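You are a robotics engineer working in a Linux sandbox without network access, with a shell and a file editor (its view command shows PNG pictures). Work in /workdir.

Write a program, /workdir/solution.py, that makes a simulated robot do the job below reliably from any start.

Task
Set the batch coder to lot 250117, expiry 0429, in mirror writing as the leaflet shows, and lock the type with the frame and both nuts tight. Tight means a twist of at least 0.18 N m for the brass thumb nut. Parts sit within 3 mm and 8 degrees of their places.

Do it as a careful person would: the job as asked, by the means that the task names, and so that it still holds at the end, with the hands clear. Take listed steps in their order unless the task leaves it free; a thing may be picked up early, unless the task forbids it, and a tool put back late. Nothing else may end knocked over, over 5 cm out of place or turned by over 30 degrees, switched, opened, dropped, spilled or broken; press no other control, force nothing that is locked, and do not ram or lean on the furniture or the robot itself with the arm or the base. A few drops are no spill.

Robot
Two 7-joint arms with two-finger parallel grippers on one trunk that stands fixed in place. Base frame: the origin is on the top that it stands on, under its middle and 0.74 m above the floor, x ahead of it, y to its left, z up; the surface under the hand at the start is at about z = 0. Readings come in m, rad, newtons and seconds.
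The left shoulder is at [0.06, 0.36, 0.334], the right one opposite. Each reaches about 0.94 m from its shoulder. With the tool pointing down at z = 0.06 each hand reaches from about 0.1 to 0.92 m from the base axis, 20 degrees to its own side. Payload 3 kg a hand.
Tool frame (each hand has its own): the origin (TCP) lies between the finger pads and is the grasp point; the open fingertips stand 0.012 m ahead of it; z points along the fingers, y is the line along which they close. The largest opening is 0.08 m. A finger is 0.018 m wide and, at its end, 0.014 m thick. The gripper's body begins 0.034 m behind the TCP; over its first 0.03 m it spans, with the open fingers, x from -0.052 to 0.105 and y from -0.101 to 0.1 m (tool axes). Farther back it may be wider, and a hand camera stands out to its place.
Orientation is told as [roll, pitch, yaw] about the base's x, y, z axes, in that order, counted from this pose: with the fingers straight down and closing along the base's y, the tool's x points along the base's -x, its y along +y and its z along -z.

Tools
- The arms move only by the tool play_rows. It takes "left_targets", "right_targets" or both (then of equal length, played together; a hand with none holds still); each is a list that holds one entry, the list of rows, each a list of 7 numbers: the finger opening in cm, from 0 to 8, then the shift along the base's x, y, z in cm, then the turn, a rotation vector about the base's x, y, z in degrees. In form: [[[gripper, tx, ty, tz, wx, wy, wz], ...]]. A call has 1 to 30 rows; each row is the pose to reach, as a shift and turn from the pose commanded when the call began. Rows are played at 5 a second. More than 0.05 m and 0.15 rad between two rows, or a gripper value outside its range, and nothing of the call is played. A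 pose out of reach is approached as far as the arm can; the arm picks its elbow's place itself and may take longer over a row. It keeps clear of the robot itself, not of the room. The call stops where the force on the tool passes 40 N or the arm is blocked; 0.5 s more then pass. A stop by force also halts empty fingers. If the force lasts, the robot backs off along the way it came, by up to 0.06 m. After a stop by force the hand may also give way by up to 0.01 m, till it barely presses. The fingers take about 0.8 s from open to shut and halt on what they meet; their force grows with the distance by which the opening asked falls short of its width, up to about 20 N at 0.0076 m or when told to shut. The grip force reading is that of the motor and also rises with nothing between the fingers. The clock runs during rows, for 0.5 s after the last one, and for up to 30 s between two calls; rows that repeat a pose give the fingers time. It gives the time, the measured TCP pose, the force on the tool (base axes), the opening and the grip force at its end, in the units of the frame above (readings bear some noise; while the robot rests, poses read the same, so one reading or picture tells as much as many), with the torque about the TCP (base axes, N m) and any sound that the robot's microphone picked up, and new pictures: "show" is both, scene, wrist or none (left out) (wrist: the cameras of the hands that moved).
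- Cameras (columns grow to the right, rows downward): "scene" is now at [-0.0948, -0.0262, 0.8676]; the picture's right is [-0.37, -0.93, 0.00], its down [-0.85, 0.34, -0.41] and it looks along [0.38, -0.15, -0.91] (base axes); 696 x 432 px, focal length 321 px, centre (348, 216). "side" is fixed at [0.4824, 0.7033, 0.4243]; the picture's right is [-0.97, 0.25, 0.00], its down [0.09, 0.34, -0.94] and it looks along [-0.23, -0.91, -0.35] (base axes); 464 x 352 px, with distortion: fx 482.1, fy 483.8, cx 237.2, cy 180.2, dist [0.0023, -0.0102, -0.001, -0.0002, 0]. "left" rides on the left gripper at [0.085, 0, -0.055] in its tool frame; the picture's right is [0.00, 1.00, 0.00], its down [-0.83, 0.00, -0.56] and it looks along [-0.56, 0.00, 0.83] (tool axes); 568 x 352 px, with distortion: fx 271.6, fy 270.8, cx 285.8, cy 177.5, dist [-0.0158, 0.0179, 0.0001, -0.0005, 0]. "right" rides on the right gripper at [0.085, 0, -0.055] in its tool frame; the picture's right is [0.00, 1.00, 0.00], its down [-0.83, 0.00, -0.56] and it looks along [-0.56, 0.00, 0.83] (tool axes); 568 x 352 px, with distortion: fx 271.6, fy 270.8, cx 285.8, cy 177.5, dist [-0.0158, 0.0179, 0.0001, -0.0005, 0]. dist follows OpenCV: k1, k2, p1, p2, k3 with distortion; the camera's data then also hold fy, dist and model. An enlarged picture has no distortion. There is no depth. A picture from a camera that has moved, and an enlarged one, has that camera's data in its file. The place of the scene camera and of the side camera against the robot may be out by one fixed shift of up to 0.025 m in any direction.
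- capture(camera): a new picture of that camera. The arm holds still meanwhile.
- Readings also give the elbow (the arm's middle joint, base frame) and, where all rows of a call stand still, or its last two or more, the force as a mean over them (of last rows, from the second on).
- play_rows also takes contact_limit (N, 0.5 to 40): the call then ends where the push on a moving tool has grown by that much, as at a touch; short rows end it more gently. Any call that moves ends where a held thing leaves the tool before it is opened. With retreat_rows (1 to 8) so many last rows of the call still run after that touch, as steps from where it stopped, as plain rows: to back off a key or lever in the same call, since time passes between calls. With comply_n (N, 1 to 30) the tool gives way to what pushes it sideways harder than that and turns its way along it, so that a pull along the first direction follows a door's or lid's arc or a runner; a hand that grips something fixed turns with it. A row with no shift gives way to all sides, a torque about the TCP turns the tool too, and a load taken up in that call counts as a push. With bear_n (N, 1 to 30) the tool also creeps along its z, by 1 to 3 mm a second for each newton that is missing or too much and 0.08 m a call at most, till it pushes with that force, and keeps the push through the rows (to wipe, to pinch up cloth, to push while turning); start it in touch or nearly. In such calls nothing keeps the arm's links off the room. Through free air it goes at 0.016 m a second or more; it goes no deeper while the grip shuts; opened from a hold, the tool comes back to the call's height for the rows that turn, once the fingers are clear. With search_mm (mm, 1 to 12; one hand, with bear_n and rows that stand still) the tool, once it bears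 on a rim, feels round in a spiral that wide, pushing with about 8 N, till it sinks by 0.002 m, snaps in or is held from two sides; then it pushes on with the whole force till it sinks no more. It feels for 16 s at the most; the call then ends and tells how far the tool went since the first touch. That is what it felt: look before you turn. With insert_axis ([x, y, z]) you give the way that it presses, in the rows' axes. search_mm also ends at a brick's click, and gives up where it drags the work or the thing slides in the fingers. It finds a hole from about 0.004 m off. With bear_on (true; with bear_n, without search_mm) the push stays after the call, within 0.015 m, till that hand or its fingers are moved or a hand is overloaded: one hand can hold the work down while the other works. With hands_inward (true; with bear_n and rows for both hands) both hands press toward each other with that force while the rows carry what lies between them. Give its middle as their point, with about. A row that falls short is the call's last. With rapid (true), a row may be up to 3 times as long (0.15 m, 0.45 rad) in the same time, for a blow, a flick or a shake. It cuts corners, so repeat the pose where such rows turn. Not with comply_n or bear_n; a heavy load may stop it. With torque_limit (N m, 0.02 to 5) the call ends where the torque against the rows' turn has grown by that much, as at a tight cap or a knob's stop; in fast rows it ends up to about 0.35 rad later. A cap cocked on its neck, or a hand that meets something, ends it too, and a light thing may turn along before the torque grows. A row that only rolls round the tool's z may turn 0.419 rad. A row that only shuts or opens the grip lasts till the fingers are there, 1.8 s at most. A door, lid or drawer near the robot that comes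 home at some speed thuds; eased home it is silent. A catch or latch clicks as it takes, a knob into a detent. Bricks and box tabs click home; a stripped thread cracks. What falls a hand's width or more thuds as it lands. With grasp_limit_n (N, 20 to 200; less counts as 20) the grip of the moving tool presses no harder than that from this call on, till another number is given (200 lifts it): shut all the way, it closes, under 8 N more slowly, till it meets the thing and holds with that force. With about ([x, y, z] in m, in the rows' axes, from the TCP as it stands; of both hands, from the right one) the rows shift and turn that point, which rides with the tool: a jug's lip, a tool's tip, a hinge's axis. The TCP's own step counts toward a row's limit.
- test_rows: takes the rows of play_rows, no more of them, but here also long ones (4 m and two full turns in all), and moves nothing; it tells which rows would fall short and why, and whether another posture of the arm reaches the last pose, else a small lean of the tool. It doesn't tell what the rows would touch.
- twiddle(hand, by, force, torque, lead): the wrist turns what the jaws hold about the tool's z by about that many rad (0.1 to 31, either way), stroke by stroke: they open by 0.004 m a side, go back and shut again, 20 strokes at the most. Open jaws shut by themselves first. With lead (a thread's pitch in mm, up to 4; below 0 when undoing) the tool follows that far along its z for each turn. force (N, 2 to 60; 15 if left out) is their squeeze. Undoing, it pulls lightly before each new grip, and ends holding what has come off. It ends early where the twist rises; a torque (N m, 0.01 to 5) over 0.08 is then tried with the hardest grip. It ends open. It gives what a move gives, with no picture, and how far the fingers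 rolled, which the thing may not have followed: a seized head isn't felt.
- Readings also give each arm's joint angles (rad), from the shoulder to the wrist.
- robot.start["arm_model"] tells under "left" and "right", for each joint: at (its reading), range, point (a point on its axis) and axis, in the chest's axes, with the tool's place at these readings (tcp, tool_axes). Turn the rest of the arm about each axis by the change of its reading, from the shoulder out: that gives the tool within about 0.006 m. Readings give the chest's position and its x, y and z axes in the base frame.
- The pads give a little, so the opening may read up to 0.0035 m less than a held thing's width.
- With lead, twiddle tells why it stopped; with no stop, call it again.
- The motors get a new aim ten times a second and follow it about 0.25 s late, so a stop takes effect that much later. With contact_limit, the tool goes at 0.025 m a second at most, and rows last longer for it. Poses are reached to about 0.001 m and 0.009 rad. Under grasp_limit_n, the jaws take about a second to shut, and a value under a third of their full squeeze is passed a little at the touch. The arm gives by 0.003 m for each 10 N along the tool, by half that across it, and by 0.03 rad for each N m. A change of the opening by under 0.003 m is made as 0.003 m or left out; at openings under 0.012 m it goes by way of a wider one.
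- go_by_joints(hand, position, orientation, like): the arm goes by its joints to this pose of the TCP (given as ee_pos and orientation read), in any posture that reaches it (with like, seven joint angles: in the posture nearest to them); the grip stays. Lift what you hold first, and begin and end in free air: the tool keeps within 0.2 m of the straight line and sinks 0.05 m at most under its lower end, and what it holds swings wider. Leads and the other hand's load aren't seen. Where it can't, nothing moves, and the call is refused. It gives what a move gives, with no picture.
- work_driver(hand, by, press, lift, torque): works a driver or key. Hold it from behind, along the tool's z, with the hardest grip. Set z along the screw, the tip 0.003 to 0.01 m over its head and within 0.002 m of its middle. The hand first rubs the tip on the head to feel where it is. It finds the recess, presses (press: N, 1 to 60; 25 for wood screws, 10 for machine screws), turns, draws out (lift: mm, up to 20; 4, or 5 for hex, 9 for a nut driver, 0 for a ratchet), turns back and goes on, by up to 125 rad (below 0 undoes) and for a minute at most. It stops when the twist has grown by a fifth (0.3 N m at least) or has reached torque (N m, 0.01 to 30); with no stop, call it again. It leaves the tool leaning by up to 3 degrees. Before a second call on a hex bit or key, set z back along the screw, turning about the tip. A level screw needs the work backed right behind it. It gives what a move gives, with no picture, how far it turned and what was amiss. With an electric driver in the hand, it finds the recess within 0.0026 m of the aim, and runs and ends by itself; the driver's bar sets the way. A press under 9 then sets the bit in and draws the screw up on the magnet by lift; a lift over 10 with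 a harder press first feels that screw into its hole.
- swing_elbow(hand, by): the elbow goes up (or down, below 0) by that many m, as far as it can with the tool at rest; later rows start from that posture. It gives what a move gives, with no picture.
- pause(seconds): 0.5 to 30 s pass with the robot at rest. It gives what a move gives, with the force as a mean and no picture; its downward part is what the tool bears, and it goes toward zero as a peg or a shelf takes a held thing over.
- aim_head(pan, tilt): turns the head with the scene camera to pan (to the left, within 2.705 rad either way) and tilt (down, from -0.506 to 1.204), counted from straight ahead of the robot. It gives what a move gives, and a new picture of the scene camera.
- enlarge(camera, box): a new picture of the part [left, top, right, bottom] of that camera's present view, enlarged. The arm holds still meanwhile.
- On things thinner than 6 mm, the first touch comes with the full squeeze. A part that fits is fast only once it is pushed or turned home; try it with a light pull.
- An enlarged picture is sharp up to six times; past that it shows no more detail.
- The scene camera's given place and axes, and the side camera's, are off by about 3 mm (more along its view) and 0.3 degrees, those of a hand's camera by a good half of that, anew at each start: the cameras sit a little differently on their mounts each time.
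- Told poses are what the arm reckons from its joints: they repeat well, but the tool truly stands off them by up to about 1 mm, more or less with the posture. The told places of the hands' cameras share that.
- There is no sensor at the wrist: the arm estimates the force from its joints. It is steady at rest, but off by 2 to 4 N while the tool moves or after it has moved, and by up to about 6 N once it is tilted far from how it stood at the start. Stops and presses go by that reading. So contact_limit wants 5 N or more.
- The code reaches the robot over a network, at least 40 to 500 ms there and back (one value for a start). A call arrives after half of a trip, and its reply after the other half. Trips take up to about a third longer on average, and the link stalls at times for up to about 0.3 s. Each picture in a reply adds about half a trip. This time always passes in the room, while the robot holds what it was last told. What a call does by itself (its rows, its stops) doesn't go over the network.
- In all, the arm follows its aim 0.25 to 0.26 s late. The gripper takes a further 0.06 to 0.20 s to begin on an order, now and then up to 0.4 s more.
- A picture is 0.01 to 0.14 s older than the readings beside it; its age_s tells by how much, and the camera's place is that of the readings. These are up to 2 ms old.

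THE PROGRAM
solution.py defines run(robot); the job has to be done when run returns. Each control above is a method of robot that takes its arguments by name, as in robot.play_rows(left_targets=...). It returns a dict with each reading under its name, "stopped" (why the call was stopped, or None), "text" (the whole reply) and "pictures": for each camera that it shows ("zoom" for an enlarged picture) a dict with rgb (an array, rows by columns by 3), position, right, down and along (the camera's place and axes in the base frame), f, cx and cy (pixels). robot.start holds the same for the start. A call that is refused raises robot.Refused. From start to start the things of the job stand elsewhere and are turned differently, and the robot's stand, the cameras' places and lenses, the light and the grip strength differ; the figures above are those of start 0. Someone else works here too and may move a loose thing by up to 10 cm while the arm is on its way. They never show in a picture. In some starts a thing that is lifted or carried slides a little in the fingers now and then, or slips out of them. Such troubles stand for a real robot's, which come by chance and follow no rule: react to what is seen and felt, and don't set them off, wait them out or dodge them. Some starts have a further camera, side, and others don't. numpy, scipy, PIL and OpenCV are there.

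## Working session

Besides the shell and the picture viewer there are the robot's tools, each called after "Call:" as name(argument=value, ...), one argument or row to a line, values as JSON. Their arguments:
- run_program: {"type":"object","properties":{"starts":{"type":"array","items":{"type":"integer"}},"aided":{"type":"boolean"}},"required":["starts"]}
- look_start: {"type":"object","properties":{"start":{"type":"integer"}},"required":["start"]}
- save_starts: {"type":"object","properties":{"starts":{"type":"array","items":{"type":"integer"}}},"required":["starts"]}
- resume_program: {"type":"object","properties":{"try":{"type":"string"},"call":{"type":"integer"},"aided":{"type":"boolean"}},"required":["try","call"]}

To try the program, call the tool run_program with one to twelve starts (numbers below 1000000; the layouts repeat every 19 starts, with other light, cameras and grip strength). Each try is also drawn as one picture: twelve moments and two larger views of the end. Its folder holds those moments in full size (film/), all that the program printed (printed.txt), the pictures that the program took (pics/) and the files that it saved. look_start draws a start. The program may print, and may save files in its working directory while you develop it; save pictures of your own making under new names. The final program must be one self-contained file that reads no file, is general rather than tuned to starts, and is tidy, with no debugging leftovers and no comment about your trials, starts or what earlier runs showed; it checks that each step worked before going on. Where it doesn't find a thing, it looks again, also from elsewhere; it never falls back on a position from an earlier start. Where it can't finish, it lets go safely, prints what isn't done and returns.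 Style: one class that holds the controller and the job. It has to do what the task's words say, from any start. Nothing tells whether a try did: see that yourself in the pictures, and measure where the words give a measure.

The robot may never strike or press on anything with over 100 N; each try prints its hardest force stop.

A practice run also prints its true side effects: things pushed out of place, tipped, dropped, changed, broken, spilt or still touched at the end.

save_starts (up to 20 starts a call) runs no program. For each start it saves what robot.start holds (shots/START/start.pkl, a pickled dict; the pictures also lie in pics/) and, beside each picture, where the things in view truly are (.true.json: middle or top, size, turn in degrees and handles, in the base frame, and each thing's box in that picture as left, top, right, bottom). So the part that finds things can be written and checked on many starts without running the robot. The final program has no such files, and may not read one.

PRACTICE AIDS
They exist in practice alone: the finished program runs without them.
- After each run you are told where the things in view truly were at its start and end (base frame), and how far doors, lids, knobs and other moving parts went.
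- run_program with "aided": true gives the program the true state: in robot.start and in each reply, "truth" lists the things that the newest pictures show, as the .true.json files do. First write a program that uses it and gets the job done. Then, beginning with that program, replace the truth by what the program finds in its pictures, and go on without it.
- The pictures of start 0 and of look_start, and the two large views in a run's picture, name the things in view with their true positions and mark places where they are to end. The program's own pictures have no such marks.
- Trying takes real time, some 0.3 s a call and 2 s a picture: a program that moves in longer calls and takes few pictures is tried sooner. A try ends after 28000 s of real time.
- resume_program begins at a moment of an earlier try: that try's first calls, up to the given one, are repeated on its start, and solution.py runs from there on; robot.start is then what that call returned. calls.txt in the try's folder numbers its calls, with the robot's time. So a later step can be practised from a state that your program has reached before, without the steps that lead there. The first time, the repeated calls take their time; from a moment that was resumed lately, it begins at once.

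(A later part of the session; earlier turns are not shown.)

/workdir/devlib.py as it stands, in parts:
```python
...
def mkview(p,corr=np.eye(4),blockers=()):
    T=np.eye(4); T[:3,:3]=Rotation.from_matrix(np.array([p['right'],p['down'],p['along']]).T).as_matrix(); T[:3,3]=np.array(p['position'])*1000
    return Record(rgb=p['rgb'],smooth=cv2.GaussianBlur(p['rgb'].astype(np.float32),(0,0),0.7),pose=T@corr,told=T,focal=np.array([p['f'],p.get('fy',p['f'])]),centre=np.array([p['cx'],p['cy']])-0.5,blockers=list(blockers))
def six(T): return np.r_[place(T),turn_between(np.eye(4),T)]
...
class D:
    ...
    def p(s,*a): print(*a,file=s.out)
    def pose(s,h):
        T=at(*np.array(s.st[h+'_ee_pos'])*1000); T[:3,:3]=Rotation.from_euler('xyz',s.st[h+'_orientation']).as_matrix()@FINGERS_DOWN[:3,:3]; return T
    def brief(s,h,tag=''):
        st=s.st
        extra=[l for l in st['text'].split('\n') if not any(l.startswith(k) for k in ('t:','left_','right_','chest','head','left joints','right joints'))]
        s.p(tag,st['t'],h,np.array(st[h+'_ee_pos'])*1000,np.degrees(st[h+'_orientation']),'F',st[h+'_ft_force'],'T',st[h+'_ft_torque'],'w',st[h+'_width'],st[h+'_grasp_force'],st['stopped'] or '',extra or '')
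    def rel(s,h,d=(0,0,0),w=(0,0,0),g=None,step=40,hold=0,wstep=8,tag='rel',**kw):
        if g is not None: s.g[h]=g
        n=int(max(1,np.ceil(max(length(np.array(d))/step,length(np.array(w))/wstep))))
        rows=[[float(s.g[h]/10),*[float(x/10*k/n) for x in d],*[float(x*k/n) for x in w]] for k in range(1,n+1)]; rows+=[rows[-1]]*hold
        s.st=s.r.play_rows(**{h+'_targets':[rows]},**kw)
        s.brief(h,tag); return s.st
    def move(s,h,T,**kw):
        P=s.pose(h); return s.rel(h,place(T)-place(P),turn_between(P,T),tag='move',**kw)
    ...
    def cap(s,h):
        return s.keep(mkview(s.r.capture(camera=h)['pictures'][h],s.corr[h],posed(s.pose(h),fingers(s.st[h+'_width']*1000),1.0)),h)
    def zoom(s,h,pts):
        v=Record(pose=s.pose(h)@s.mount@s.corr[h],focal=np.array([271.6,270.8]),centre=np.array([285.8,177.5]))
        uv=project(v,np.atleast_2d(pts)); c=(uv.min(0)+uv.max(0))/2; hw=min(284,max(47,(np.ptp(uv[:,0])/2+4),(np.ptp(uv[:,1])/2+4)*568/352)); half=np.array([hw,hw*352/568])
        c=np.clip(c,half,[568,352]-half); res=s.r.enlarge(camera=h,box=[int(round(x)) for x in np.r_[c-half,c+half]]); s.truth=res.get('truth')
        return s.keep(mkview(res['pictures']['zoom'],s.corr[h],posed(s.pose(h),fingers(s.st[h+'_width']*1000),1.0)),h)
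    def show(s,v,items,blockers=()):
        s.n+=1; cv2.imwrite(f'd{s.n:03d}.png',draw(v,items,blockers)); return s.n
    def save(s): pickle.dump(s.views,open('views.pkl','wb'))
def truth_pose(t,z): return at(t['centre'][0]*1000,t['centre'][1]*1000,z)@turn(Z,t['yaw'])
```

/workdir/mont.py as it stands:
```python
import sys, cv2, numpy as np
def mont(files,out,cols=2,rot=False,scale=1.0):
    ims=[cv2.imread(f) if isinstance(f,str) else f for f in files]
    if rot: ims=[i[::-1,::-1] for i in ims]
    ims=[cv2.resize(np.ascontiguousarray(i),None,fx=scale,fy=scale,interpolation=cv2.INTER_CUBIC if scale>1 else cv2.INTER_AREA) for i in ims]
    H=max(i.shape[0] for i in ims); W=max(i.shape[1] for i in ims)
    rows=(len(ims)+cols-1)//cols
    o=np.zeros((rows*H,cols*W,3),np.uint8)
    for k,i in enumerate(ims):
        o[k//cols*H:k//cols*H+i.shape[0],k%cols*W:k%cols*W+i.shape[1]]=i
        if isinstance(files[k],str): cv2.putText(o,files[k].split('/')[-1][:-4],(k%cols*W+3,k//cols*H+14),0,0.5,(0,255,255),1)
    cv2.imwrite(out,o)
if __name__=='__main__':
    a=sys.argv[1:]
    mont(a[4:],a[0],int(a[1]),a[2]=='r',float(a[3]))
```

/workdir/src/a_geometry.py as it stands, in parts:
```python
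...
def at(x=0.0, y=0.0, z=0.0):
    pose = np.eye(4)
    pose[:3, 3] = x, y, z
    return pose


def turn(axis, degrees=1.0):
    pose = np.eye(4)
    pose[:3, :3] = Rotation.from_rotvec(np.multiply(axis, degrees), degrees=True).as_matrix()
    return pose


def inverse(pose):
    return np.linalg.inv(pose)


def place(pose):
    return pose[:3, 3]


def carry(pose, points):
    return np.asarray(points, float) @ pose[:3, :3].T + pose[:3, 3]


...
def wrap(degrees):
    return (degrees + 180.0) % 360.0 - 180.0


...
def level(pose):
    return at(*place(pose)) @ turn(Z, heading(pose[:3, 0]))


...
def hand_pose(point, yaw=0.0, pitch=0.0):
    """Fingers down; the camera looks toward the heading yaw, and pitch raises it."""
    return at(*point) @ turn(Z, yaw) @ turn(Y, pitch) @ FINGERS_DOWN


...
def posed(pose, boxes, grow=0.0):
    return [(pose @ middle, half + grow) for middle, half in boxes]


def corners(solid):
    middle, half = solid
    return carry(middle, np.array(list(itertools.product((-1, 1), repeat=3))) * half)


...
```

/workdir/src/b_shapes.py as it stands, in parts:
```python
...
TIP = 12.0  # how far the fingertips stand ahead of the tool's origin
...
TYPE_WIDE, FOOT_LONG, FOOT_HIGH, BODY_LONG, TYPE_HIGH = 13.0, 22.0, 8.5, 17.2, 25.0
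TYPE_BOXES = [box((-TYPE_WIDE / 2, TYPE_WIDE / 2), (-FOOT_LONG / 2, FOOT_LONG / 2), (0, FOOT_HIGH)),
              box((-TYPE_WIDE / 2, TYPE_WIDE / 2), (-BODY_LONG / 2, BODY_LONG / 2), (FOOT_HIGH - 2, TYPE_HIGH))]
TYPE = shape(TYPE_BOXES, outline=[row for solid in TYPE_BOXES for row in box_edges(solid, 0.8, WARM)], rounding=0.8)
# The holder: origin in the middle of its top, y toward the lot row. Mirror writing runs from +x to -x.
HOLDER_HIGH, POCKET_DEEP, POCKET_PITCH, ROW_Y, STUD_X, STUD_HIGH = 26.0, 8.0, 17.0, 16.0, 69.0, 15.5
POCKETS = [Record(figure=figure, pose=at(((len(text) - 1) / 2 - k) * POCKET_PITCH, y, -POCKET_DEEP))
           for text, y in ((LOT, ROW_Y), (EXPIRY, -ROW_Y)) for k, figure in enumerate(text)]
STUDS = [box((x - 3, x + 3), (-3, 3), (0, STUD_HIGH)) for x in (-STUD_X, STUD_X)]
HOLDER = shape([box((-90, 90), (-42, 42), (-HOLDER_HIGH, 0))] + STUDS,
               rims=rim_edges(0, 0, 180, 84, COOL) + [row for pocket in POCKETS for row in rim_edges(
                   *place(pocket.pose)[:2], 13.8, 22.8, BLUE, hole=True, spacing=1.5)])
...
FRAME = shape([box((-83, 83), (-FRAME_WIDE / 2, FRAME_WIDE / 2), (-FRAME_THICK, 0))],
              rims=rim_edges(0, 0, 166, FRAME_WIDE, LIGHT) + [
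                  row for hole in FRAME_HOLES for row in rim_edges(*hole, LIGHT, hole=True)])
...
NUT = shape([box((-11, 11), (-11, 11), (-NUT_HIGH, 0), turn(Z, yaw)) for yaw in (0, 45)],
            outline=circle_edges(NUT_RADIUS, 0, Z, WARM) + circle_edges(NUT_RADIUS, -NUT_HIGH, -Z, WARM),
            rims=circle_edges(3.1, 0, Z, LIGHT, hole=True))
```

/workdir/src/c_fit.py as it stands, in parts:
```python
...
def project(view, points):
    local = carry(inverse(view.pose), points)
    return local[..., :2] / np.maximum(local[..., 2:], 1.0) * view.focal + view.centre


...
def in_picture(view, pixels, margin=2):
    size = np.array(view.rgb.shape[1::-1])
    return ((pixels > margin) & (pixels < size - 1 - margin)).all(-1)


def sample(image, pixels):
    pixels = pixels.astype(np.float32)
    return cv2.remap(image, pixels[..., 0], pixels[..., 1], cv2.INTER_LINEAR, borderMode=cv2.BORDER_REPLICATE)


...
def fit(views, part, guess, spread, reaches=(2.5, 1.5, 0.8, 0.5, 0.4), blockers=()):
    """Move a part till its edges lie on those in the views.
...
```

View /workdir/v/a.png

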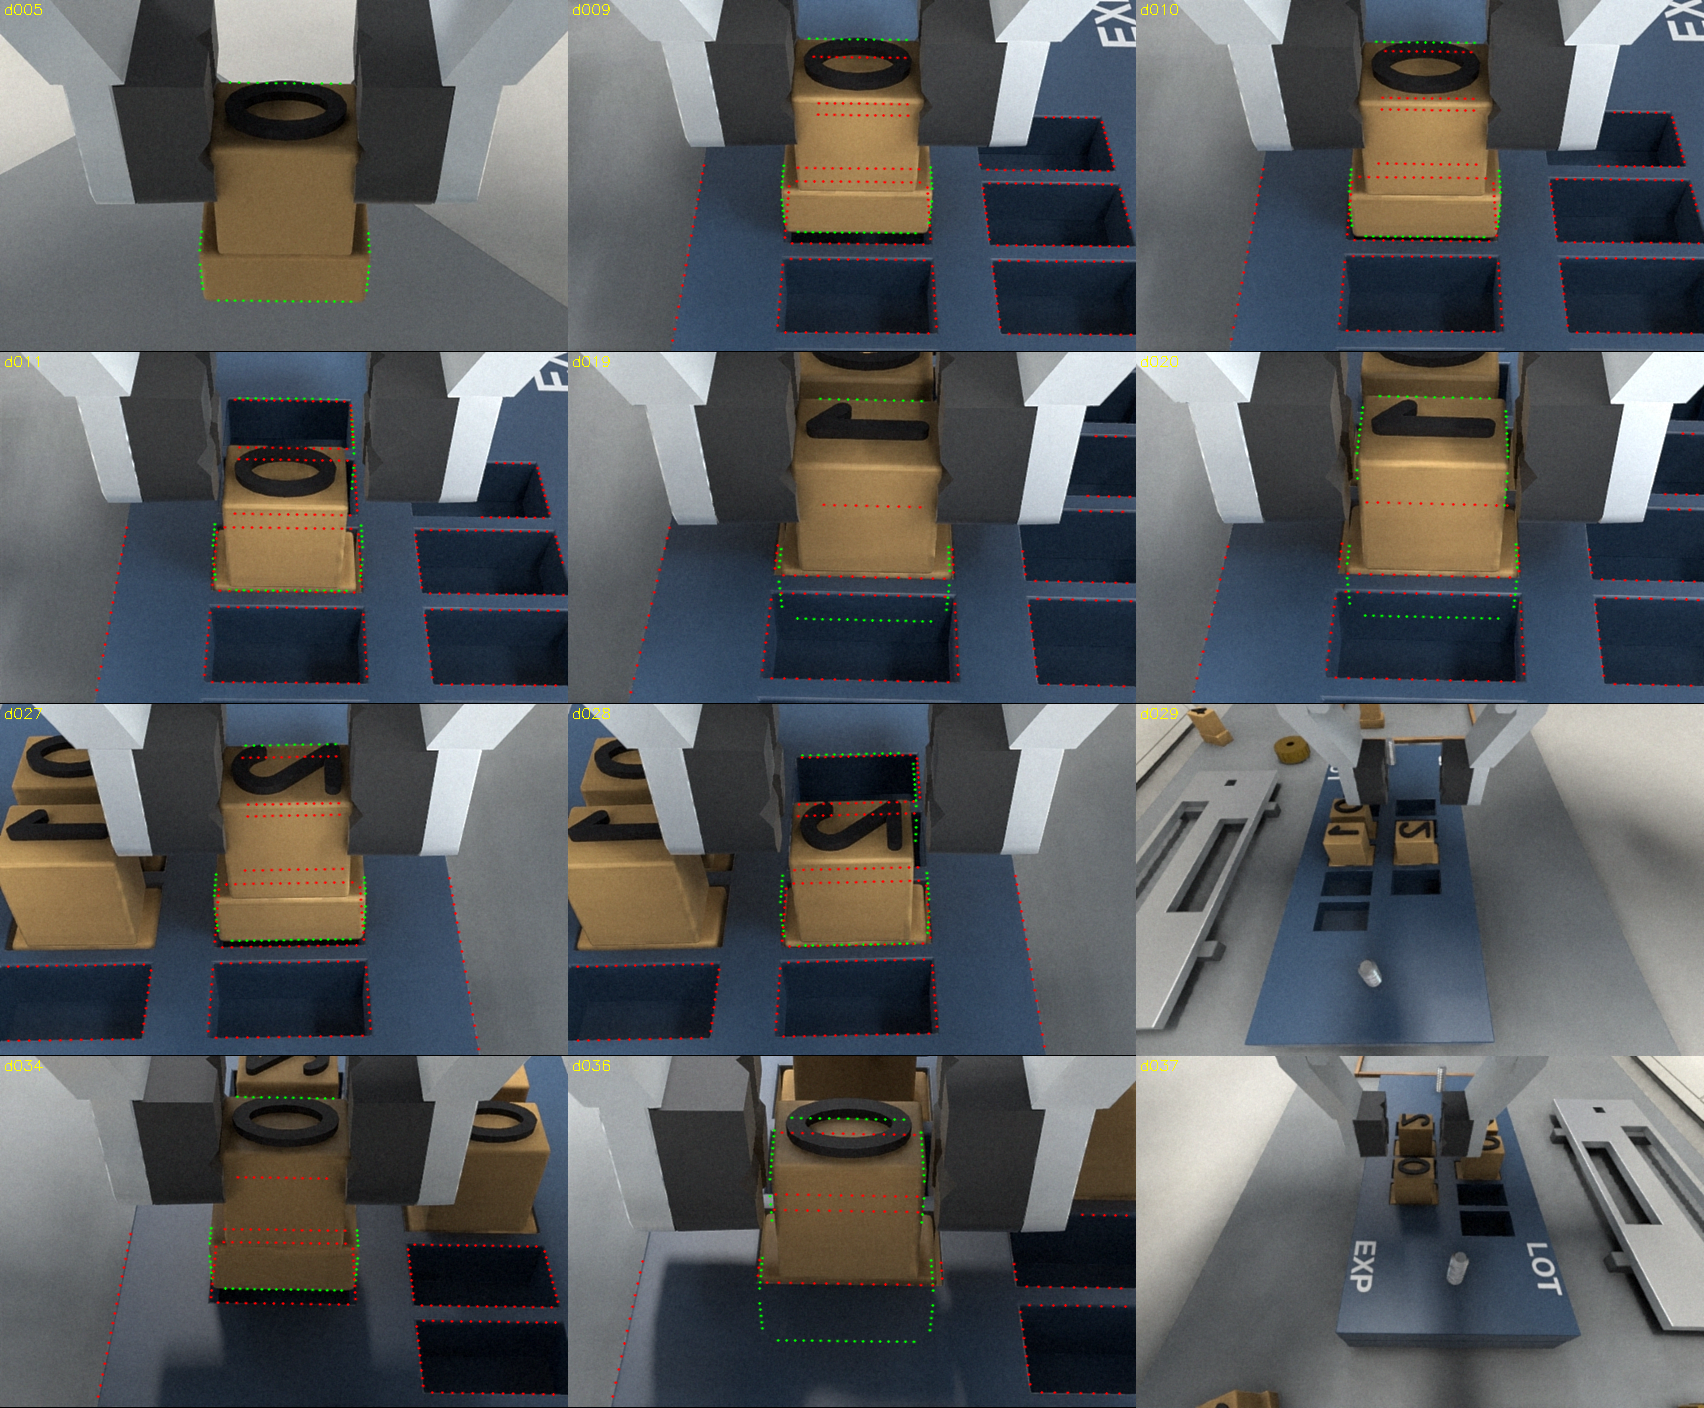

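```bash
cd /workdir; sed -i 's/= 26.0, 8.0, 17.0, 16.0, 69.0, 15.5/= 24.0, 8.0, 17.0, 16.0, 69.0, 17.5/' src/b_shapes.py; cat > solution.py <<'E'
import sys; sys.path.insert(0,'/workdir')
from devlib import *
def run(robot):
    d=D(robot); T=robot.start['truth']
    get=lambda n:[t for t in T if n in t['name']]
    H=truth_pose(get('holder')[0],32)
    d.move('right',hand_pose((400,-450,300))); h='left'
    d.move(h,hand_pose((400,200,250)))
    obs=[]
    for yaw in (90,0,-90):
        P=hand_pose(place(H)+[0,0,100],yaw)@at(10,0,0); d.move(h,P)
        for i in range(3): d.st=robot.pause(seconds=0.5); d.brief(h,'  pause')
        v=d.zoom(h,carry(H,[[-90,-42,0],[90,42,0],[90,-42,0],[-90,42,0]])); d.p('mount',six(inverse(d.mount)@inverse(d.pose(h))@v.told))
        Hf,q=fit([v],HOLDER,H,[5,5,5,2,2,2],reaches=(5,4,3,2,1,.6,.4),blockers=posed(H,STUDS,1)); obs.append((v.pose,inverse(v.pose)@Hf))
    from scipy.optimize import least_squares
    mk=lambda x:at(*x[:3])@turn(x[3:6])
    def res(x):
        Hh=H@at(x[6],x[7],0)@turn(Z,x[8]); return np.concatenate([six(inverse(Hh)@c@mk(x)@o)/[.3,.3,.3,.15,.15,.1] for c,o in obs]+[x[:6]/[2,2,2,.2,.2,.2]])
    r=least_squares(res,np.zeros(9)); d.p('calib',r.x); d.corr[h]=mk(r.x); H=H@at(r.x[6],r.x[7],0)@turn(Z,r.x[8])
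    setb=[]
    for t,k,off in zip([get('zero')[0],get('one')[0],get('two')[0],get('zero')[1],get('nine')[0]],[0,1,7,6,5],[(1,0),(0,1),(-1,-1),(0.5,0.5),(1.5,0)]):
        P=truth_pose(t,8); yaw=wrap(t['yaw']); flip=0 if abs(yaw)<90 else 180
        G=hand_pose((0,0,TYPE_HIGH-8+TIP),flip)
        d.move(h,at(0,0,50)@d.pose(h)); d.move(h,at(0,0,60)@P@G,g=36)
        v=d.zoom(h,corners(posed(P,TYPE_BOXES,6)[1])); Pf,q=fit([v],TYPE,P,[3,3,3,1,1,5]); d.p('type',six(inverse(P)@Pf),q)
        P=level(Pf); P[2,3]=8
        d.move(h,at(0,0,12)@P@G); d.move(h,P@G,contact_limit=8); d.rel(h,g=0,grasp_limit_n=50)
        d.rel(h,(0,0,50)); held=inverse(G)
        d.move(h,at(0,0,45)@H@POCKETS[k].pose@inverse(held))
        d.move(h,at(0,0,13)@H@POCKETS[k].pose@inverse(held),step=10)
        def look():
            nonlocal H,held
            P=d.pose(h)@held
            v=d.zoom(h,np.vstack([corners(posed(P,TYPE_BOXES,2)[1]),carry(H@POCKETS[k].pose,[[25,20,8],[-25,-20,8],[25,-20,8],[-25,20,8]])]))
            Pf,q=fit([v],TYPE,P,[2,1,2,.5,2,.5],blockers=setb+[posed(H,HOLDER.boxes)[0]]); Hf,q2=fit([v],HOLDER,H,[2,2,2,.5,.5,1],blockers=setb+posed(Pf,TYPE_BOXES,1)+posed(H,STUDS,1))
            e=six(inverse(Hf@POCKETS[k].pose)@Pf); d.p('  look err',e,'held',six(inverse(P)@Pf),'H',six(inverse(H)@Hf),round(q,2),round(q2,2),d.show(v,[(TYPE,Pf),(HOLDER,Hf)],setb))
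            H=Hf; held=inverse(d.pose(h))@Pf; return e
        look(); d.move(h,H@POCKETS[k].pose@at(*off,9.5)@inverse(held)); look()
        d.rel(h,bear_n=8,search_mm=3,hold=2); look()
        d.rel(h,g=d.st[h+'_width']*1000+3.5)
        d.rel(h,(0,0,20),step=5)
        setb+=posed(H@POCKETS[k].pose,TYPE_BOXES,1)
    F=truth_pose(get('frame')[0],21)
    d.move(h,at(0,0,50)@d.pose(h),g=80)
    G=hand_pose((0,0,TIP-5.5),0); d.move(h,at(0,0,70)@F@G)
    v=d.cap(h); Ff,q=fit([v],FRAME,F,[3,3,1,.5,.5,2]); d.p('frame',six(inverse(F)@Ff),q,d.show(v,[(FRAME,Ff)])); F=level(Ff); F[2,3]=21
    d.move(h,at(0,0,12)@F@G); d.move(h,F@G,contact_limit=8); d.rel(h,g=0,grasp_limit_n=50); d.rel(h,(0,0,60)); held=inverse(G)
    d.move(h,H@at(0,0,30)@inverse(held))
    def look():
        nonlocal H,held
        P=d.pose(h)@held; v=d.zoom(h,carry(P,[[83,29,0],[83,-29,0],[-83,29,0],[-83,-29,0]]))
        Pf,q=fit([v],FRAME,P,[2,1,2,1,2,1],blockers=setb); Hf,q2=fit([v],HOLDER,H,[1,1,1,.3,.3,.5],blockers=setb+posed(Pf,FRAME.boxes,1)+posed(H,STUDS,1))
        e=six(inverse(Hf)@Pf); d.p('  look err',e,'held',six(inverse(P)@Pf),'H',six(inverse(H)@Hf),round(q,2),round(q2,2),d.show(v,[(FRAME,Pf),(HOLDER,Hf)],setb))
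        H=Hf; held=inverse(d.pose(h))@Pf; return e
    look(); d.move(h,H@at(0,0,25)@inverse(held)); look()
    d.rel(h,bear_n=8,search_mm=3,hold=2); look()
    d.rel(h,g=70); look(); d.rel(h,(0,0,60)); d.show(d.cap(h),[])
    N=truth_pose(get('nut')[0],19); G=hand_pose((0,0,TIP-7),0); N=at(*place(N))@turn(Z,-90)
    d.move(h,at(0,0,60)@N@G,g=40); v=d.zoom(h,corners(posed(N,NUT.boxes,8)[0])); Nf,q=fit([v],NUT,N,[3,3,2,1,1,.1]); d.p('nut',six(inverse(N)@Nf),q,d.show(v,[(NUT,Nf)]))
    N=level(Nf); N[2,3]=19; d.move(h,at(0,0,12)@N@G); d.move(h,N@G,contact_limit=8); d.rel(h,g=0,grasp_limit_n=30); d.rel(h,(0,0,70)); held=inverse(G)
    d.move(h,H@at(-69,0,45)@inverse(held))
    def look():
        nonlocal H,held
        P=d.pose(h)@held; v=d.zoom(h,carry(P,[[25,30,0],[25,-30,0],[-25,30,-30],[-25,-30,-30]]))
        Pf,q=fit([v],NUT,P,[2,1,2,1,2,.1]); Ff,q2=fit([v],FRAME,H@at(0,0,5.5),[1,1,1,.3,.3,.5],blockers=setb+posed(Pf,NUT.boxes,3)+posed(H,STUDS,1))
        e=six(inverse(H@at(-69,0,0))@Pf); d.p('  look err',e,'held',six(inverse(P)@Pf),'F',six(inverse(H)@Ff),round(q,2),round(q2,2),d.show(v,[(NUT,Pf),(FRAME,Ff)],setb))
        held=inverse(d.pose(h))@Pf; return e
    look(); d.move(h,H@at(-69,0,31)@inverse(held)); look()
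    d.rel(h,(0,0,-6),step=2,contact_limit=6); look()
    pickle.dump((H,held,d.corr,setb),open('/workdir/state.pkl','wb'))
    for i in range(3):
        d.rel(h,w=(0,0,-40),wstep=20,bear_n=5); look()
    d.save()
E
```

```text
(no output)
```

Call:
run_program(
  starts=[14],
  aided=true,
)

```text
start 14: the program ran to its end; ended at 171 s after 132 calls; force stops 1, the hardest at 40 N; side effects: none; picture: runs/007_start14/film.png
truly, at the start (base frame, m): blue type holder middle [0.32, -0.02, 0.029], turned -90.0 degrees; figure zero type middle [0.429, 0.201, 0.021], turned 47.0 degrees; figure zero type middle [0.484, 0.147, 0.021], turned 131.0 degrees; figure one type middle [0.345, 0.149, 0.021], turned -85.0 degrees; figure one type middle [0.206, 0.298, 0.021], turned 27.0 degrees; figure two type middle [0.28, 0.222, 0.021], turned 77.0 degrees; figure two type middle [0.283, 0.293, 0.021], turned 147.0 degrees; figure four type middle [0.483, -0.168, 0.021], turned -113.0 degrees; figure five type middle [0.418, -0.306, 0.021], turned 99.0 degrees; figure seven type middle [0.274, -0.295, 0.021], turned 87.0 degrees; figure nine type middle [0.246, -0.136, 0.021], turned 115.0 degrees; locking frame middle [0.435, -0.02, 0.019], turned -90.0 degrees; brass thumb nut middle [0.396, 0.15, 0.014], turned -90.0 degrees; brass thumb nut middle [0.407, -0.141, 0.014], turned -170.0 degrees; coder leaflet middle [0.625, -0.02, 0.133], turned -90.0 degrees; figure three type middle [0.345, -0.189, 0.021], turned -88.0 degrees
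truly, at the end (base frame, m): blue type holder middle [0.32, -0.02, 0.029], turned -90.0 degrees; figure zero type middle [0.336, -0.062, 0.037], turned -90.0 degrees; figure zero type middle [0.304, -0.046, 0.037], turned -90.0 degrees; figure one type middle [0.336, -0.045, 0.037], turned -90.0 degrees; figure one type middle [0.206, 0.298, 0.021], turned 27.0 degrees; figure two type middle [0.304, -0.028, 0.037], turned -90.0 degrees; figure two type middle [0.283, 0.293, 0.021], turned 147.0 degrees; figure four type middle [0.483, -0.168, 0.021], turned -113.0 degrees; figure five type middle [0.418, -0.306, 0.021], turned 99.0 degrees; figure seven type middle [0.274, -0.295, 0.021], turned 87.0 degrees; figure nine type middle [0.336, 0.022, 0.037], turned -90.0 degrees; locking frame middle [0.435, -0.02, 0.019], turned -90.0 degrees; brass thumb nut middle [0.396, 0.15, 0.014], turned -90.0 degrees; brass thumb nut middle [0.407, -0.141, 0.014], turned -170.0 degrees; coder work board middle [0.35, -0.02, 0.008], turned -90.0 degrees; figure three type middle [0.345, -0.189, 0.021], turned -88.0 degrees
```

```bash
cd /workdir; cat runs/007*/log.txt | sed 's/  */ /g' | awk 'NR<20 || !/^move/ || /stopped/' | sed 's/T \[[^]]*\]//' | cut -c1-420
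```

```text
move 2.2 right [ 399.4 -450.2 300.4] [ 0.17 -0.11 0.11] F [0.1, 1.4, 1.1]  w 0.0799 0.0 
move 3.5 left [399.7 200.4 250.2] [0.11 0. 0. ] F [-0.4, -1.1, -0.6]  w 0.0799 0.0 
move 7.6 left [319.8 -30.1 132.3] [-0.17 -0.23 90.3 ] F [-1.7, 1.2, -0.6]  w 0.0799 0.0 
 pause 8.6 left [320.1 -30.1 132.1] [-0.23 0. 90.01] F [-1.1, -1.3, -2.2]  w 0.0799 0.1 
 pause 9.7 left [320.1 -30.1 132.1] [-0.23 0. 90.01] F [-1.2, -1.1, -2.3]  w 0.0799 0.1 
 pause 10.7 left [320.1 -30.1 132.1] [-0.23 0. 90.01] F [-1.3, -1.2, -2.1]  w 0.0799 0.2 
mount [-0.5 0.19 -0.11 -0.05 0.04 0.04]
move 13.9 left [310.4 -20. 132. ] [ 0. 0.11 -0.23] F [0.5, -0.5, -1.3]  w 0.0799 0.1 
 pause 15.0 left [310.5 -20.1 132.1] [ 0. 0.11 -0.11] F [0.2, -0.2, -1.1]  w 0.0799 0.0 
 pause 16.0 left [310.5 -20.1 132.1] [ 0. 0.11 -0.11] F [0.3, -0.1, -1.3]  w 0.0799 0.0 
 pause 17.1 left [310.5 -20.1 132.1] [ 0. 0.11 -0.11] F [0.1, -0.4, -1.2]  w 0.0799 0.0 
mount [ 0.33 0.7 -0.16 0. -0.01 0.02]
move 20.2 left [320.1 -10.3 132.1] [ 0.29 0.23 -90.3 ] F [0.0, 1.0, -1.9]  w 0.0799 0.1 
 pause 21.2 left [320.2 -10.3 132.1] [ 0.34 0.17 -90.01] F [0.1, 0.8, -1.9]  w 0.0799 0.0 
 pause 22.3 left [320.2 -10.3 132.1] [ 0.34 0.17 -90.01] F [0.3, 0.9, -1.9]  w 0.0799 0.1 
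 pause 23.3 left [320.2 -10.3 132.1] [ 0.34 0.17 -90.01] F [0.2, 0.7, -2.0]  w 0.0799 0.1 
mount [ 0.52 0.14 -0.68 0.01 -0.1 -0.03]
calib [-1.55 -0.78 -2.2 0.07 -0.05 -0. -0.56 -0.08 -0.19]
move 24.5 left [319.1 -10. 182.1] [ 0.29 -0.11 -89.9 ] F [0.2, -0.2, -0.4]  w 0.0799 0.0 
type [-0.18 0.33 -0.51 0.01 0.22 0.06] 1.0
rel 31.9 left [428.4 200.9 37.8] [-0.11 0.17 47.21] F [-0.8, -0.3, -2.2]  w 0.0162 32.7 
rel 32.9 left [427.6 201.5 87.3] [-0.11 0.17 47.21] F [0.0, 0.7, -1.1]  w 0.0162 33.0 
 look err [-1.27 0.03 11.68 0.02 -1.06 -0.13] held [-0.65 0.36 -0.84 -0.18 -0.75 0.12] H [ 0.02 0.21 0.29 -0.21 0.07 -0.09] 0.89 0.95 1
 look err [ 1.18 -0.01 9.8 -0.01 0.71 -0.17] held [-0.36 -0.36 0.12 0. 0.33 -0.05] H [-0.26 -0.38 0.02 0.04 0. -0.01] 1.0 1.0 2
rel 43.2 left [335.2 -62.5 53.7] [ 0.23 1.03 -90.41] F [-0.5, -0.1, 0.0]  w 0.0162 33.4 stopped in row 3 (left hand): it sank and bears again, or is held from two sides; the commanded pose is now the measured one ['the left tool went since the first touch: [-0.0007, 0.0021, -0.0089]', 'stopped in row 3 (left hand): it sank and bears again, or is held from two sides; the commanded pose is now the measured one']
 look err [-0.95 -0.49 0.03 0.19 0.52 0.03] held [ 0.03 -0. 0.04 -0.09 0.01 0.06] H [ 0.15 0.34 -0.16 -0.06 0.02 -0.03] 1.0 0.94 3
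rel 44.6 left [335.2 -62.5 53.6] [ 0.23 1.03 -90.41] F [-0.2, -0.3, -1.4]  w 0.0202 0.1 
rel 45.9 left [335.7 -62.7 73. ] [ 0.23 1.03 -90.53] F [-0.2, 0.6, -0.2]  w 0.0202 0.0 
type [-0.47 0.22 -0.47 -0.03 0.42 -0.2 ] 1.0
rel 52.2 left [345.3 148.7 37.3] [ -0.06 -0.4 -85.2 ] F [0.1, -1.2, -0.7]  w 0.0162 32.7 
rel 53.2 left [345.4 148.7 87. ] [ -0.11 -0.29 -85.31] F [0.5, 1.0, -1.1]  w 0.0162 33.0 
 look err [-1.15 1.11 13.35 -0.04 -0.39 -0.63] held [-1.66 0.68 -0.02 0.37 -0.39 -0.22] H [-0.14 -0.25 0.22 0.29 0.02 0.26] 1.0 0.97 4
 look err [-0.59 0.5 9.06 0.38 0.49 -0.01] held [-0.15 -0.02 0.01 0.23 0.39 -0.09] H [ 0.06 0.12 -0.19 -0.3 0.02 -0.25] 0.96 0.98 5
rel 63.6 left [334.8 -45.5 53. ] [ 0. -0.29 -90.07] F [0.1, -0.7, -0.7]  w 0.0162 32.8 stopped in row 3 (left hand): it sank and bears again, or is held from two sides; the commanded pose is now the measured one ['the left tool went since the first touch: [-0.0011, 0.0009, 0.0002]', 'stopped in row 3 (left hand): it sank and bears again, or is held from two sides; the commanded pose is now the measured one']
 look err [-4.92 0.05 2.86 0.84 -1.6 -0.13] held [-3.81 0.64 2.87 -0.07 -1.15 -0.06] H [ 0.1 0.24 -0.06 -0.06 0.02 -0.01] 0.71 0.91 6
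rel 65.8 left [333.7 -46.1 53. ] [ 0. -0.29 -90.07] F [0.3, 0.1, -0.9]  w 0.0202 0.0 
rel 67.2 left [334.4 -45.9 73.1] [ 0. -0.29 -90.07] F [-0.6, 0.9, -1.6]  w 0.0202 0.1 
type [ 0.8 0.33 -0.69 -0.01 0.38 -0.41] 1.0
rel 76.0 left [280.4 222.4 36.5] [-0.29 0.17 76.49] F [-0.1, 0.7, -0.1]  w 0.0162 33.1 
rel 76.9 left [279.5 222.7 86.8] [-0.29 0.17 76.49] F [-2.2, -0.9, -1.7]  w 0.0162 33.3 
 look err [-1.91 0.45 13.67 -0.6 0.4 -0.2 ] held [-1.56 0.27 0.38 -0.17 0.35 0.08] H [-0.06 -0.2 -0.21 0.22 -0.04 0.13] 1.0 0.93 7
 look err [-1.62 -0.97 9.57 -0.1 0.02 -0.36] held [ 0.3 -0.16 -0.15 -0. -0.3 -0.04] H [ 0.14 -0.12 0.08 0.13 0.03 0.06] 1.0 0.96 8
rel 90.1 left [304. -28.7 52.5] [ -0.52 0.4 -89.61] F [-2.2, 0.9, 1.5]  w 0.0162 32.9 stopped in row 3 (left hand): it sank and bears again, or is held from two sides; the commanded pose is now the measured one ['the left tool went since the first touch: [0.001, -0.0004, 0.0002]', 'stopped in row 3 (left hand): it sank and bears again, or is held from two sides; the commanded pose is now the measured one']
 look err [-0.63 -0.02 -0.01 -0.55 0.4 0.63] held [ 0.03 0. 0.05 0.03 0.01 -0.02] H [ 0.03 0.04 -0.22 -0.15 -0.09 -0.09] 1.0 0.93 9
rel 91.5 left [304.1 -28.7 52.5] [ -0.52 0.4 -89.61] F [-1.1, 0.1, -1.1]  w 0.0202 0.0 
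rel 92.9 left [304.3 -28.9 72.8] [ -0.52 0.4 -89.61] F [-0.3, 1.2, -1.6]  w 0.0202 0.0 
type [ 0.61 -0.26 -0.61 0.04 -0.41 0.1 ] 1.0
rel 99.1 left [483.9 147.6 37.2] [ -0.17 -0.29 -48.99] F [-1.0, -0.6, 0.4]  w 0.0162 32.9 
rel 100.0 left [483.8 147.7 86.6] [ -0.17 -0.29 -48.99] F [0.7, 0.6, -0.6]  w 0.0162 33.1 
 look err [ 0.33 0.23 13.11 -0.34 -1.26 -0.13] held [ 0.45 0.08 -0.48 -0.3 -1.11 -0.22] H [ 0.02 0.24 0.2 -0.09 -0.02 0.15] 0.98 0.93 10
 look err [-0.29 -0.04 9.12 -0.07 -0.59 0.2 ] held [ 0.05 0.05 0.01 -0.19 -0.63 -0.07] H [ 0.32 -0.04 0.35 0.05 0.07 0.1 ] 0.8 1.0 11
rel 113.8 left [303.4 -45.9 52.9] [-0.52 -1.72 89.78] F [-0.6, 1.5, -0.1]  w 0.0162 32.9 stopped in row 3 (left hand): it sank and bears again, or is held from two sides; the commanded pose is now the measured one ['the left tool went since the first touch: [-0.0007, -0.0006, 0.0002]', 'stopped in row 3 (left hand): it sank and bears again, or is held from two sides; the commanded pose is now the measured one']
 look err [ 1.16 -0.72 -2.64 0.17 0.18 -0.48] held [ 1.08 0. -1.63 0.01 0.3 0. ] H [ 0.14 0.45 0.12 -0. -0.01 -0.06] 0.38 0.79 12
rel 115.1 left [303.2 -45.9 53.1] [-0.52 -1.72 89.78] F [-1.7, 1.2, 0.5]  w 0.0202 0.0 
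rel 116.5 left [303.5 -46.2 72.8] [-0.52 -1.72 89.78] F [-0.2, 1.5, -0.3]  w 0.0202 0.2 
type [ 0.74 -0.13 -0.52 0. -0.55 -0.37] 1.0
rel 125.1 left [ 245.2 -135.5 36.7] [ 0. 0. -65.49] F [-0.1, 0.4, -0.2]  w 0.0162 32.5 
rel 126.1 left [ 245.8 -135.6 87.2] [ 0. 0. -65.49] F [-0.3, 0.6, -1.0]  w 0.0162 32.8 
 look err [-0.4 1.21 13.36 -0.01 -0.07 0.52] held [-0.32 0.63 0.17 -0.01 -0.36 0.06] H [-0.58 -0.95 -0.03 0.14 -0.1 -0.13] 0.84 0.85 13
 look err [ 1.91 0.2 10.03 0.63 -0.99 0.07] held [ 0.5 -0.54 -0.44 0.1 -0.47 0.07] H [ 0.08 0.19 -0.75 -0.43 0.5 0.11] 0.92 0.85 14
rel 136.8 left [335. 22.1 52.7] [-0.17 -0.23 90.01] F [0.7, 0.8, -0.6]  w 0.0162 32.8 stopped in row 3 (left hand): it sank and bears again, or is held from two sides; the commanded pose is now the measured one ['the left tool went since the first touch: [-0.0005, 0.0012, -0.0089]', 'stopped in row 3 (left hand): it sank and bears again, or is held from two sides; the commanded pose is now the measured one']
 look err [ 1.01 -0.58 -0.47 0.79 -1.13 0.2 ] held [-0.09 0. 0.14 0.01 -0.02 0. ] H [-0.04 -0. 0.14 -0.09 0. -0.02] 0.69 0.82 15
rel 138.2 left [335. 22.1 52.7] [-0.11 -0.23 90.01] F [-0.1, 1.0, -1.5]  w 0.0202 0.1 
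rel 139.5 left [334.9 22.3 72.6] [-0.11 -0.11 90.01] F [0.3, 0.4, -0.8]  w 0.0202 0.0 
frame [-0.68 0.07 -0.78 -0. -0.14 -0.14] 1.0 16
rel 145.4 left [349.5 15.9 118.7] [ -0.29 -0.17 115.79] F [-0.8, -0.5, -0.4]  w 0.0 25.6 
rel 146.1 left [349.5 16. 118.7] [ -0.29 -0.17 115.79] F [-0.6, -0.6, -0.4]  w 0.0 25.8 ["left hand out of reach, approached as far as the arm can: row 1 (row 1: the arm would meet the robot's body; short by 0.03 m and 0.0 rad)"]
 look err [ -36.49 28.75 80.06 -1.19 0.83 -153.43] held [ 0.13 -0.47 -0.64 -0.22 -1.11 0.31] H [ 0.04 0.36 -0.3 0.02 -0.11 -0.38] 0.11 0.98 17
 look err [ -37.07 28.6 79.99 -0.9 0.88 -153.28] held [ 0.58 -0.16 -0.1 0.01 0.21 0.14] H [-0.02 0.02 -0.02 0. -0. -0.02] 0.1 0.97 18
rel 156.5 left [349.7 18.2 62.2] [ 0. -0.29 115.91] F [-0.6, 0.0, -0.2]  w 0.0061 0.0 stopped in row 3 (left hand): the force on the tool passed its limit at 40 N (the readings are from after the stop); the commanded pose is now the measured one ['the left tool went since the first touch: [-0.0003, 0.0022, 0.0002]', 'stops so far: 1, the hardest at 40 N', 'stopped in row 3 (left hand): the force on the tool passed it
 look err [ -38.77 29.37 22.89 0.36 0.86 -152.26] held [ 0.32 0.67 -0.59 -0.2 1.17 0.84] H [-0.21 -0.84 -0.06 0.21 -0.08 -0.07] 0.11 0.99 19
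rel 158.0 left [349.6 18.4 62.1] [ -0.06 -0.29 115.91] F [-0.3, 0.2, -0.2]  w 0.0698 0.0 ['stops so far: 1, the hardest at 40 N']
 look err [ -38.21 29.03 22.56 0.81 1.29 -151.5 ] held [-0.44 0.53 -0.28 -0.21 0.47 0.75] H [-0.11 0. -0.06 0.07 -0.05 -0.02] 0.1 0.94 20
rel 159.1 left [349.2 18.9 122.6] [ -0.06 -0.17 115.91] F [0.9, -0.9, -0.6]  w 0.0698 0.1 ['stops so far: 1, the hardest at 40 N']
nut [ 0.44 0.16 0.02 0.19 -0.19 0. ] 0.5316455696202531 22
rel 163.3 left [349.4 18.5 122. ] [ -0.06 -0.17 115.91] F [0.3, -0.2, -1.2]  w 0.0 25.4 ['stops so far: 1, the hardest at 40 N']
rel 164.0 left [349.2 18.5 124.7] [ -0.06 -0.17 115.91] F [-0.4, 0.0, -2.1]  w 0.0 25.9 ["left hand out of reach, approached as far as the arm can: row 1 (row 1: the arm would meet the robot's body; short by 0.032 m and 0.0 rad)", 'stops so far: 1, the hardest at 40 N']
 look err [ 31.57 29.92 87.35 0.12 0.25 -153.54] held [-1.03 -0.13 -1.01 -0. -0.03 0. ] F [-0.14 0.95 4.95 0.02 -0.02 -0.12] 0.21 0.05 23
 look err [ 31.44 30.04 87.33 0.1 0.24 -153.54] held [ 0.02 -0.25 -0.02 0. -0.01 -0. ] F [ 2.38 0.5 4.11 0.04 -0.06 0.14] 0.17 0.18 24
rel 166.9 left [349.8 18.9 119. ] [ -0.06 -0.29 115.91] F [-0.2, 0.0, 0.3]  w 0.0 25.9 ['stops so far: 1, the hardest at 40 N']
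 look err [ 29.99 30.02 82.9 0.18 0.24 -153.54] held [1.19 0.01 1.36 0.01 0.17 0. ] F [ 2.3 0.45 4.14 0.04 -0.08 0.08] 0.24 0.2 25
rel 168.1 left [349.6 18.7 115.2] [ 0.06 -0.11 75.57] F [-0.9, 1.0, -0.4]  w 0.0 25.6 ['stops so far: 1, the hardest at 40 N']
 look err [ 31.33 29.51 78.29 -0.38 -0.22 166.13] held [-0.95 0.27 -0.8 0.03 0.04 -0. ] F [-0.04 0.01 5.56 -0. 0.01 -0. ] 0.07 0.0 26
rel 169.2 left [349.8 18.9 110.9] [-0.11 -0.17 35.81] F [-0.5, 1.0, -1.7]  w 0.0 25.6 ['stops so far: 1, the hardest at 40 N']
 look err [ 30.83 29.35 74.11 -0.18 -0.48 126.36] held [ 0.13 0.02 0.12 -0. -0. 0. ] F [ 0.07 -0.11 5.39 -0. -0.01 0.02] 0.0 0.0 27
rel 170.4 left [349.1 18.7 106.6] [ 0. -0.4 -4.53] F [-1.0, -1.2, -0.9]  w 0.0 26.1 ['stops so far: 1, the hardest at 40 N']
 look err [30.54 28.58 69.87 0.21 -0.53 86.03] held [ 0.07 0.12 0.07 -0. -0. 0. ] F [-0. 0.01 5.51 0. -0.04 0.16] 0.19 0.25 28
```

```bash
cd /workdir; cat > /tmp/top.py <<'E'
import sys; sys.path.insert(0,'/workdir')
from devlib import *
from mont import mont
ims=[]
for s in (0,1,5,9,12,17):
    st=pickle.load(open(f'shots/{s}/start.pkl','rb'))
    v=mkview(st['pictures']['scene'])
    ys,xs=np.meshgrid(np.arange(800,-1000,-3.),np.arange(900,-200,-3.))
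    uv=project(v,np.stack([xs,ys,0*xs],-1)); im=sample(v.rgb,uv)*in_picture(v,uv)[...,None]
    im=np.ascontiguousarray(im[:,:,::-1]).astype(np.uint8)
    for y in range(-900,800,100):
        for x in range(-100,900,100): cv2.circle(im,(int((800-y)/3),int((900-x)/3)),2 if x%500 or y%500 else 4,(0,0,255),-1)
    ims.append(im)
mont(ims,'v/a.png',3,False,0.9)
E
python3 /tmp/top.py
```

```text
(no output)
```

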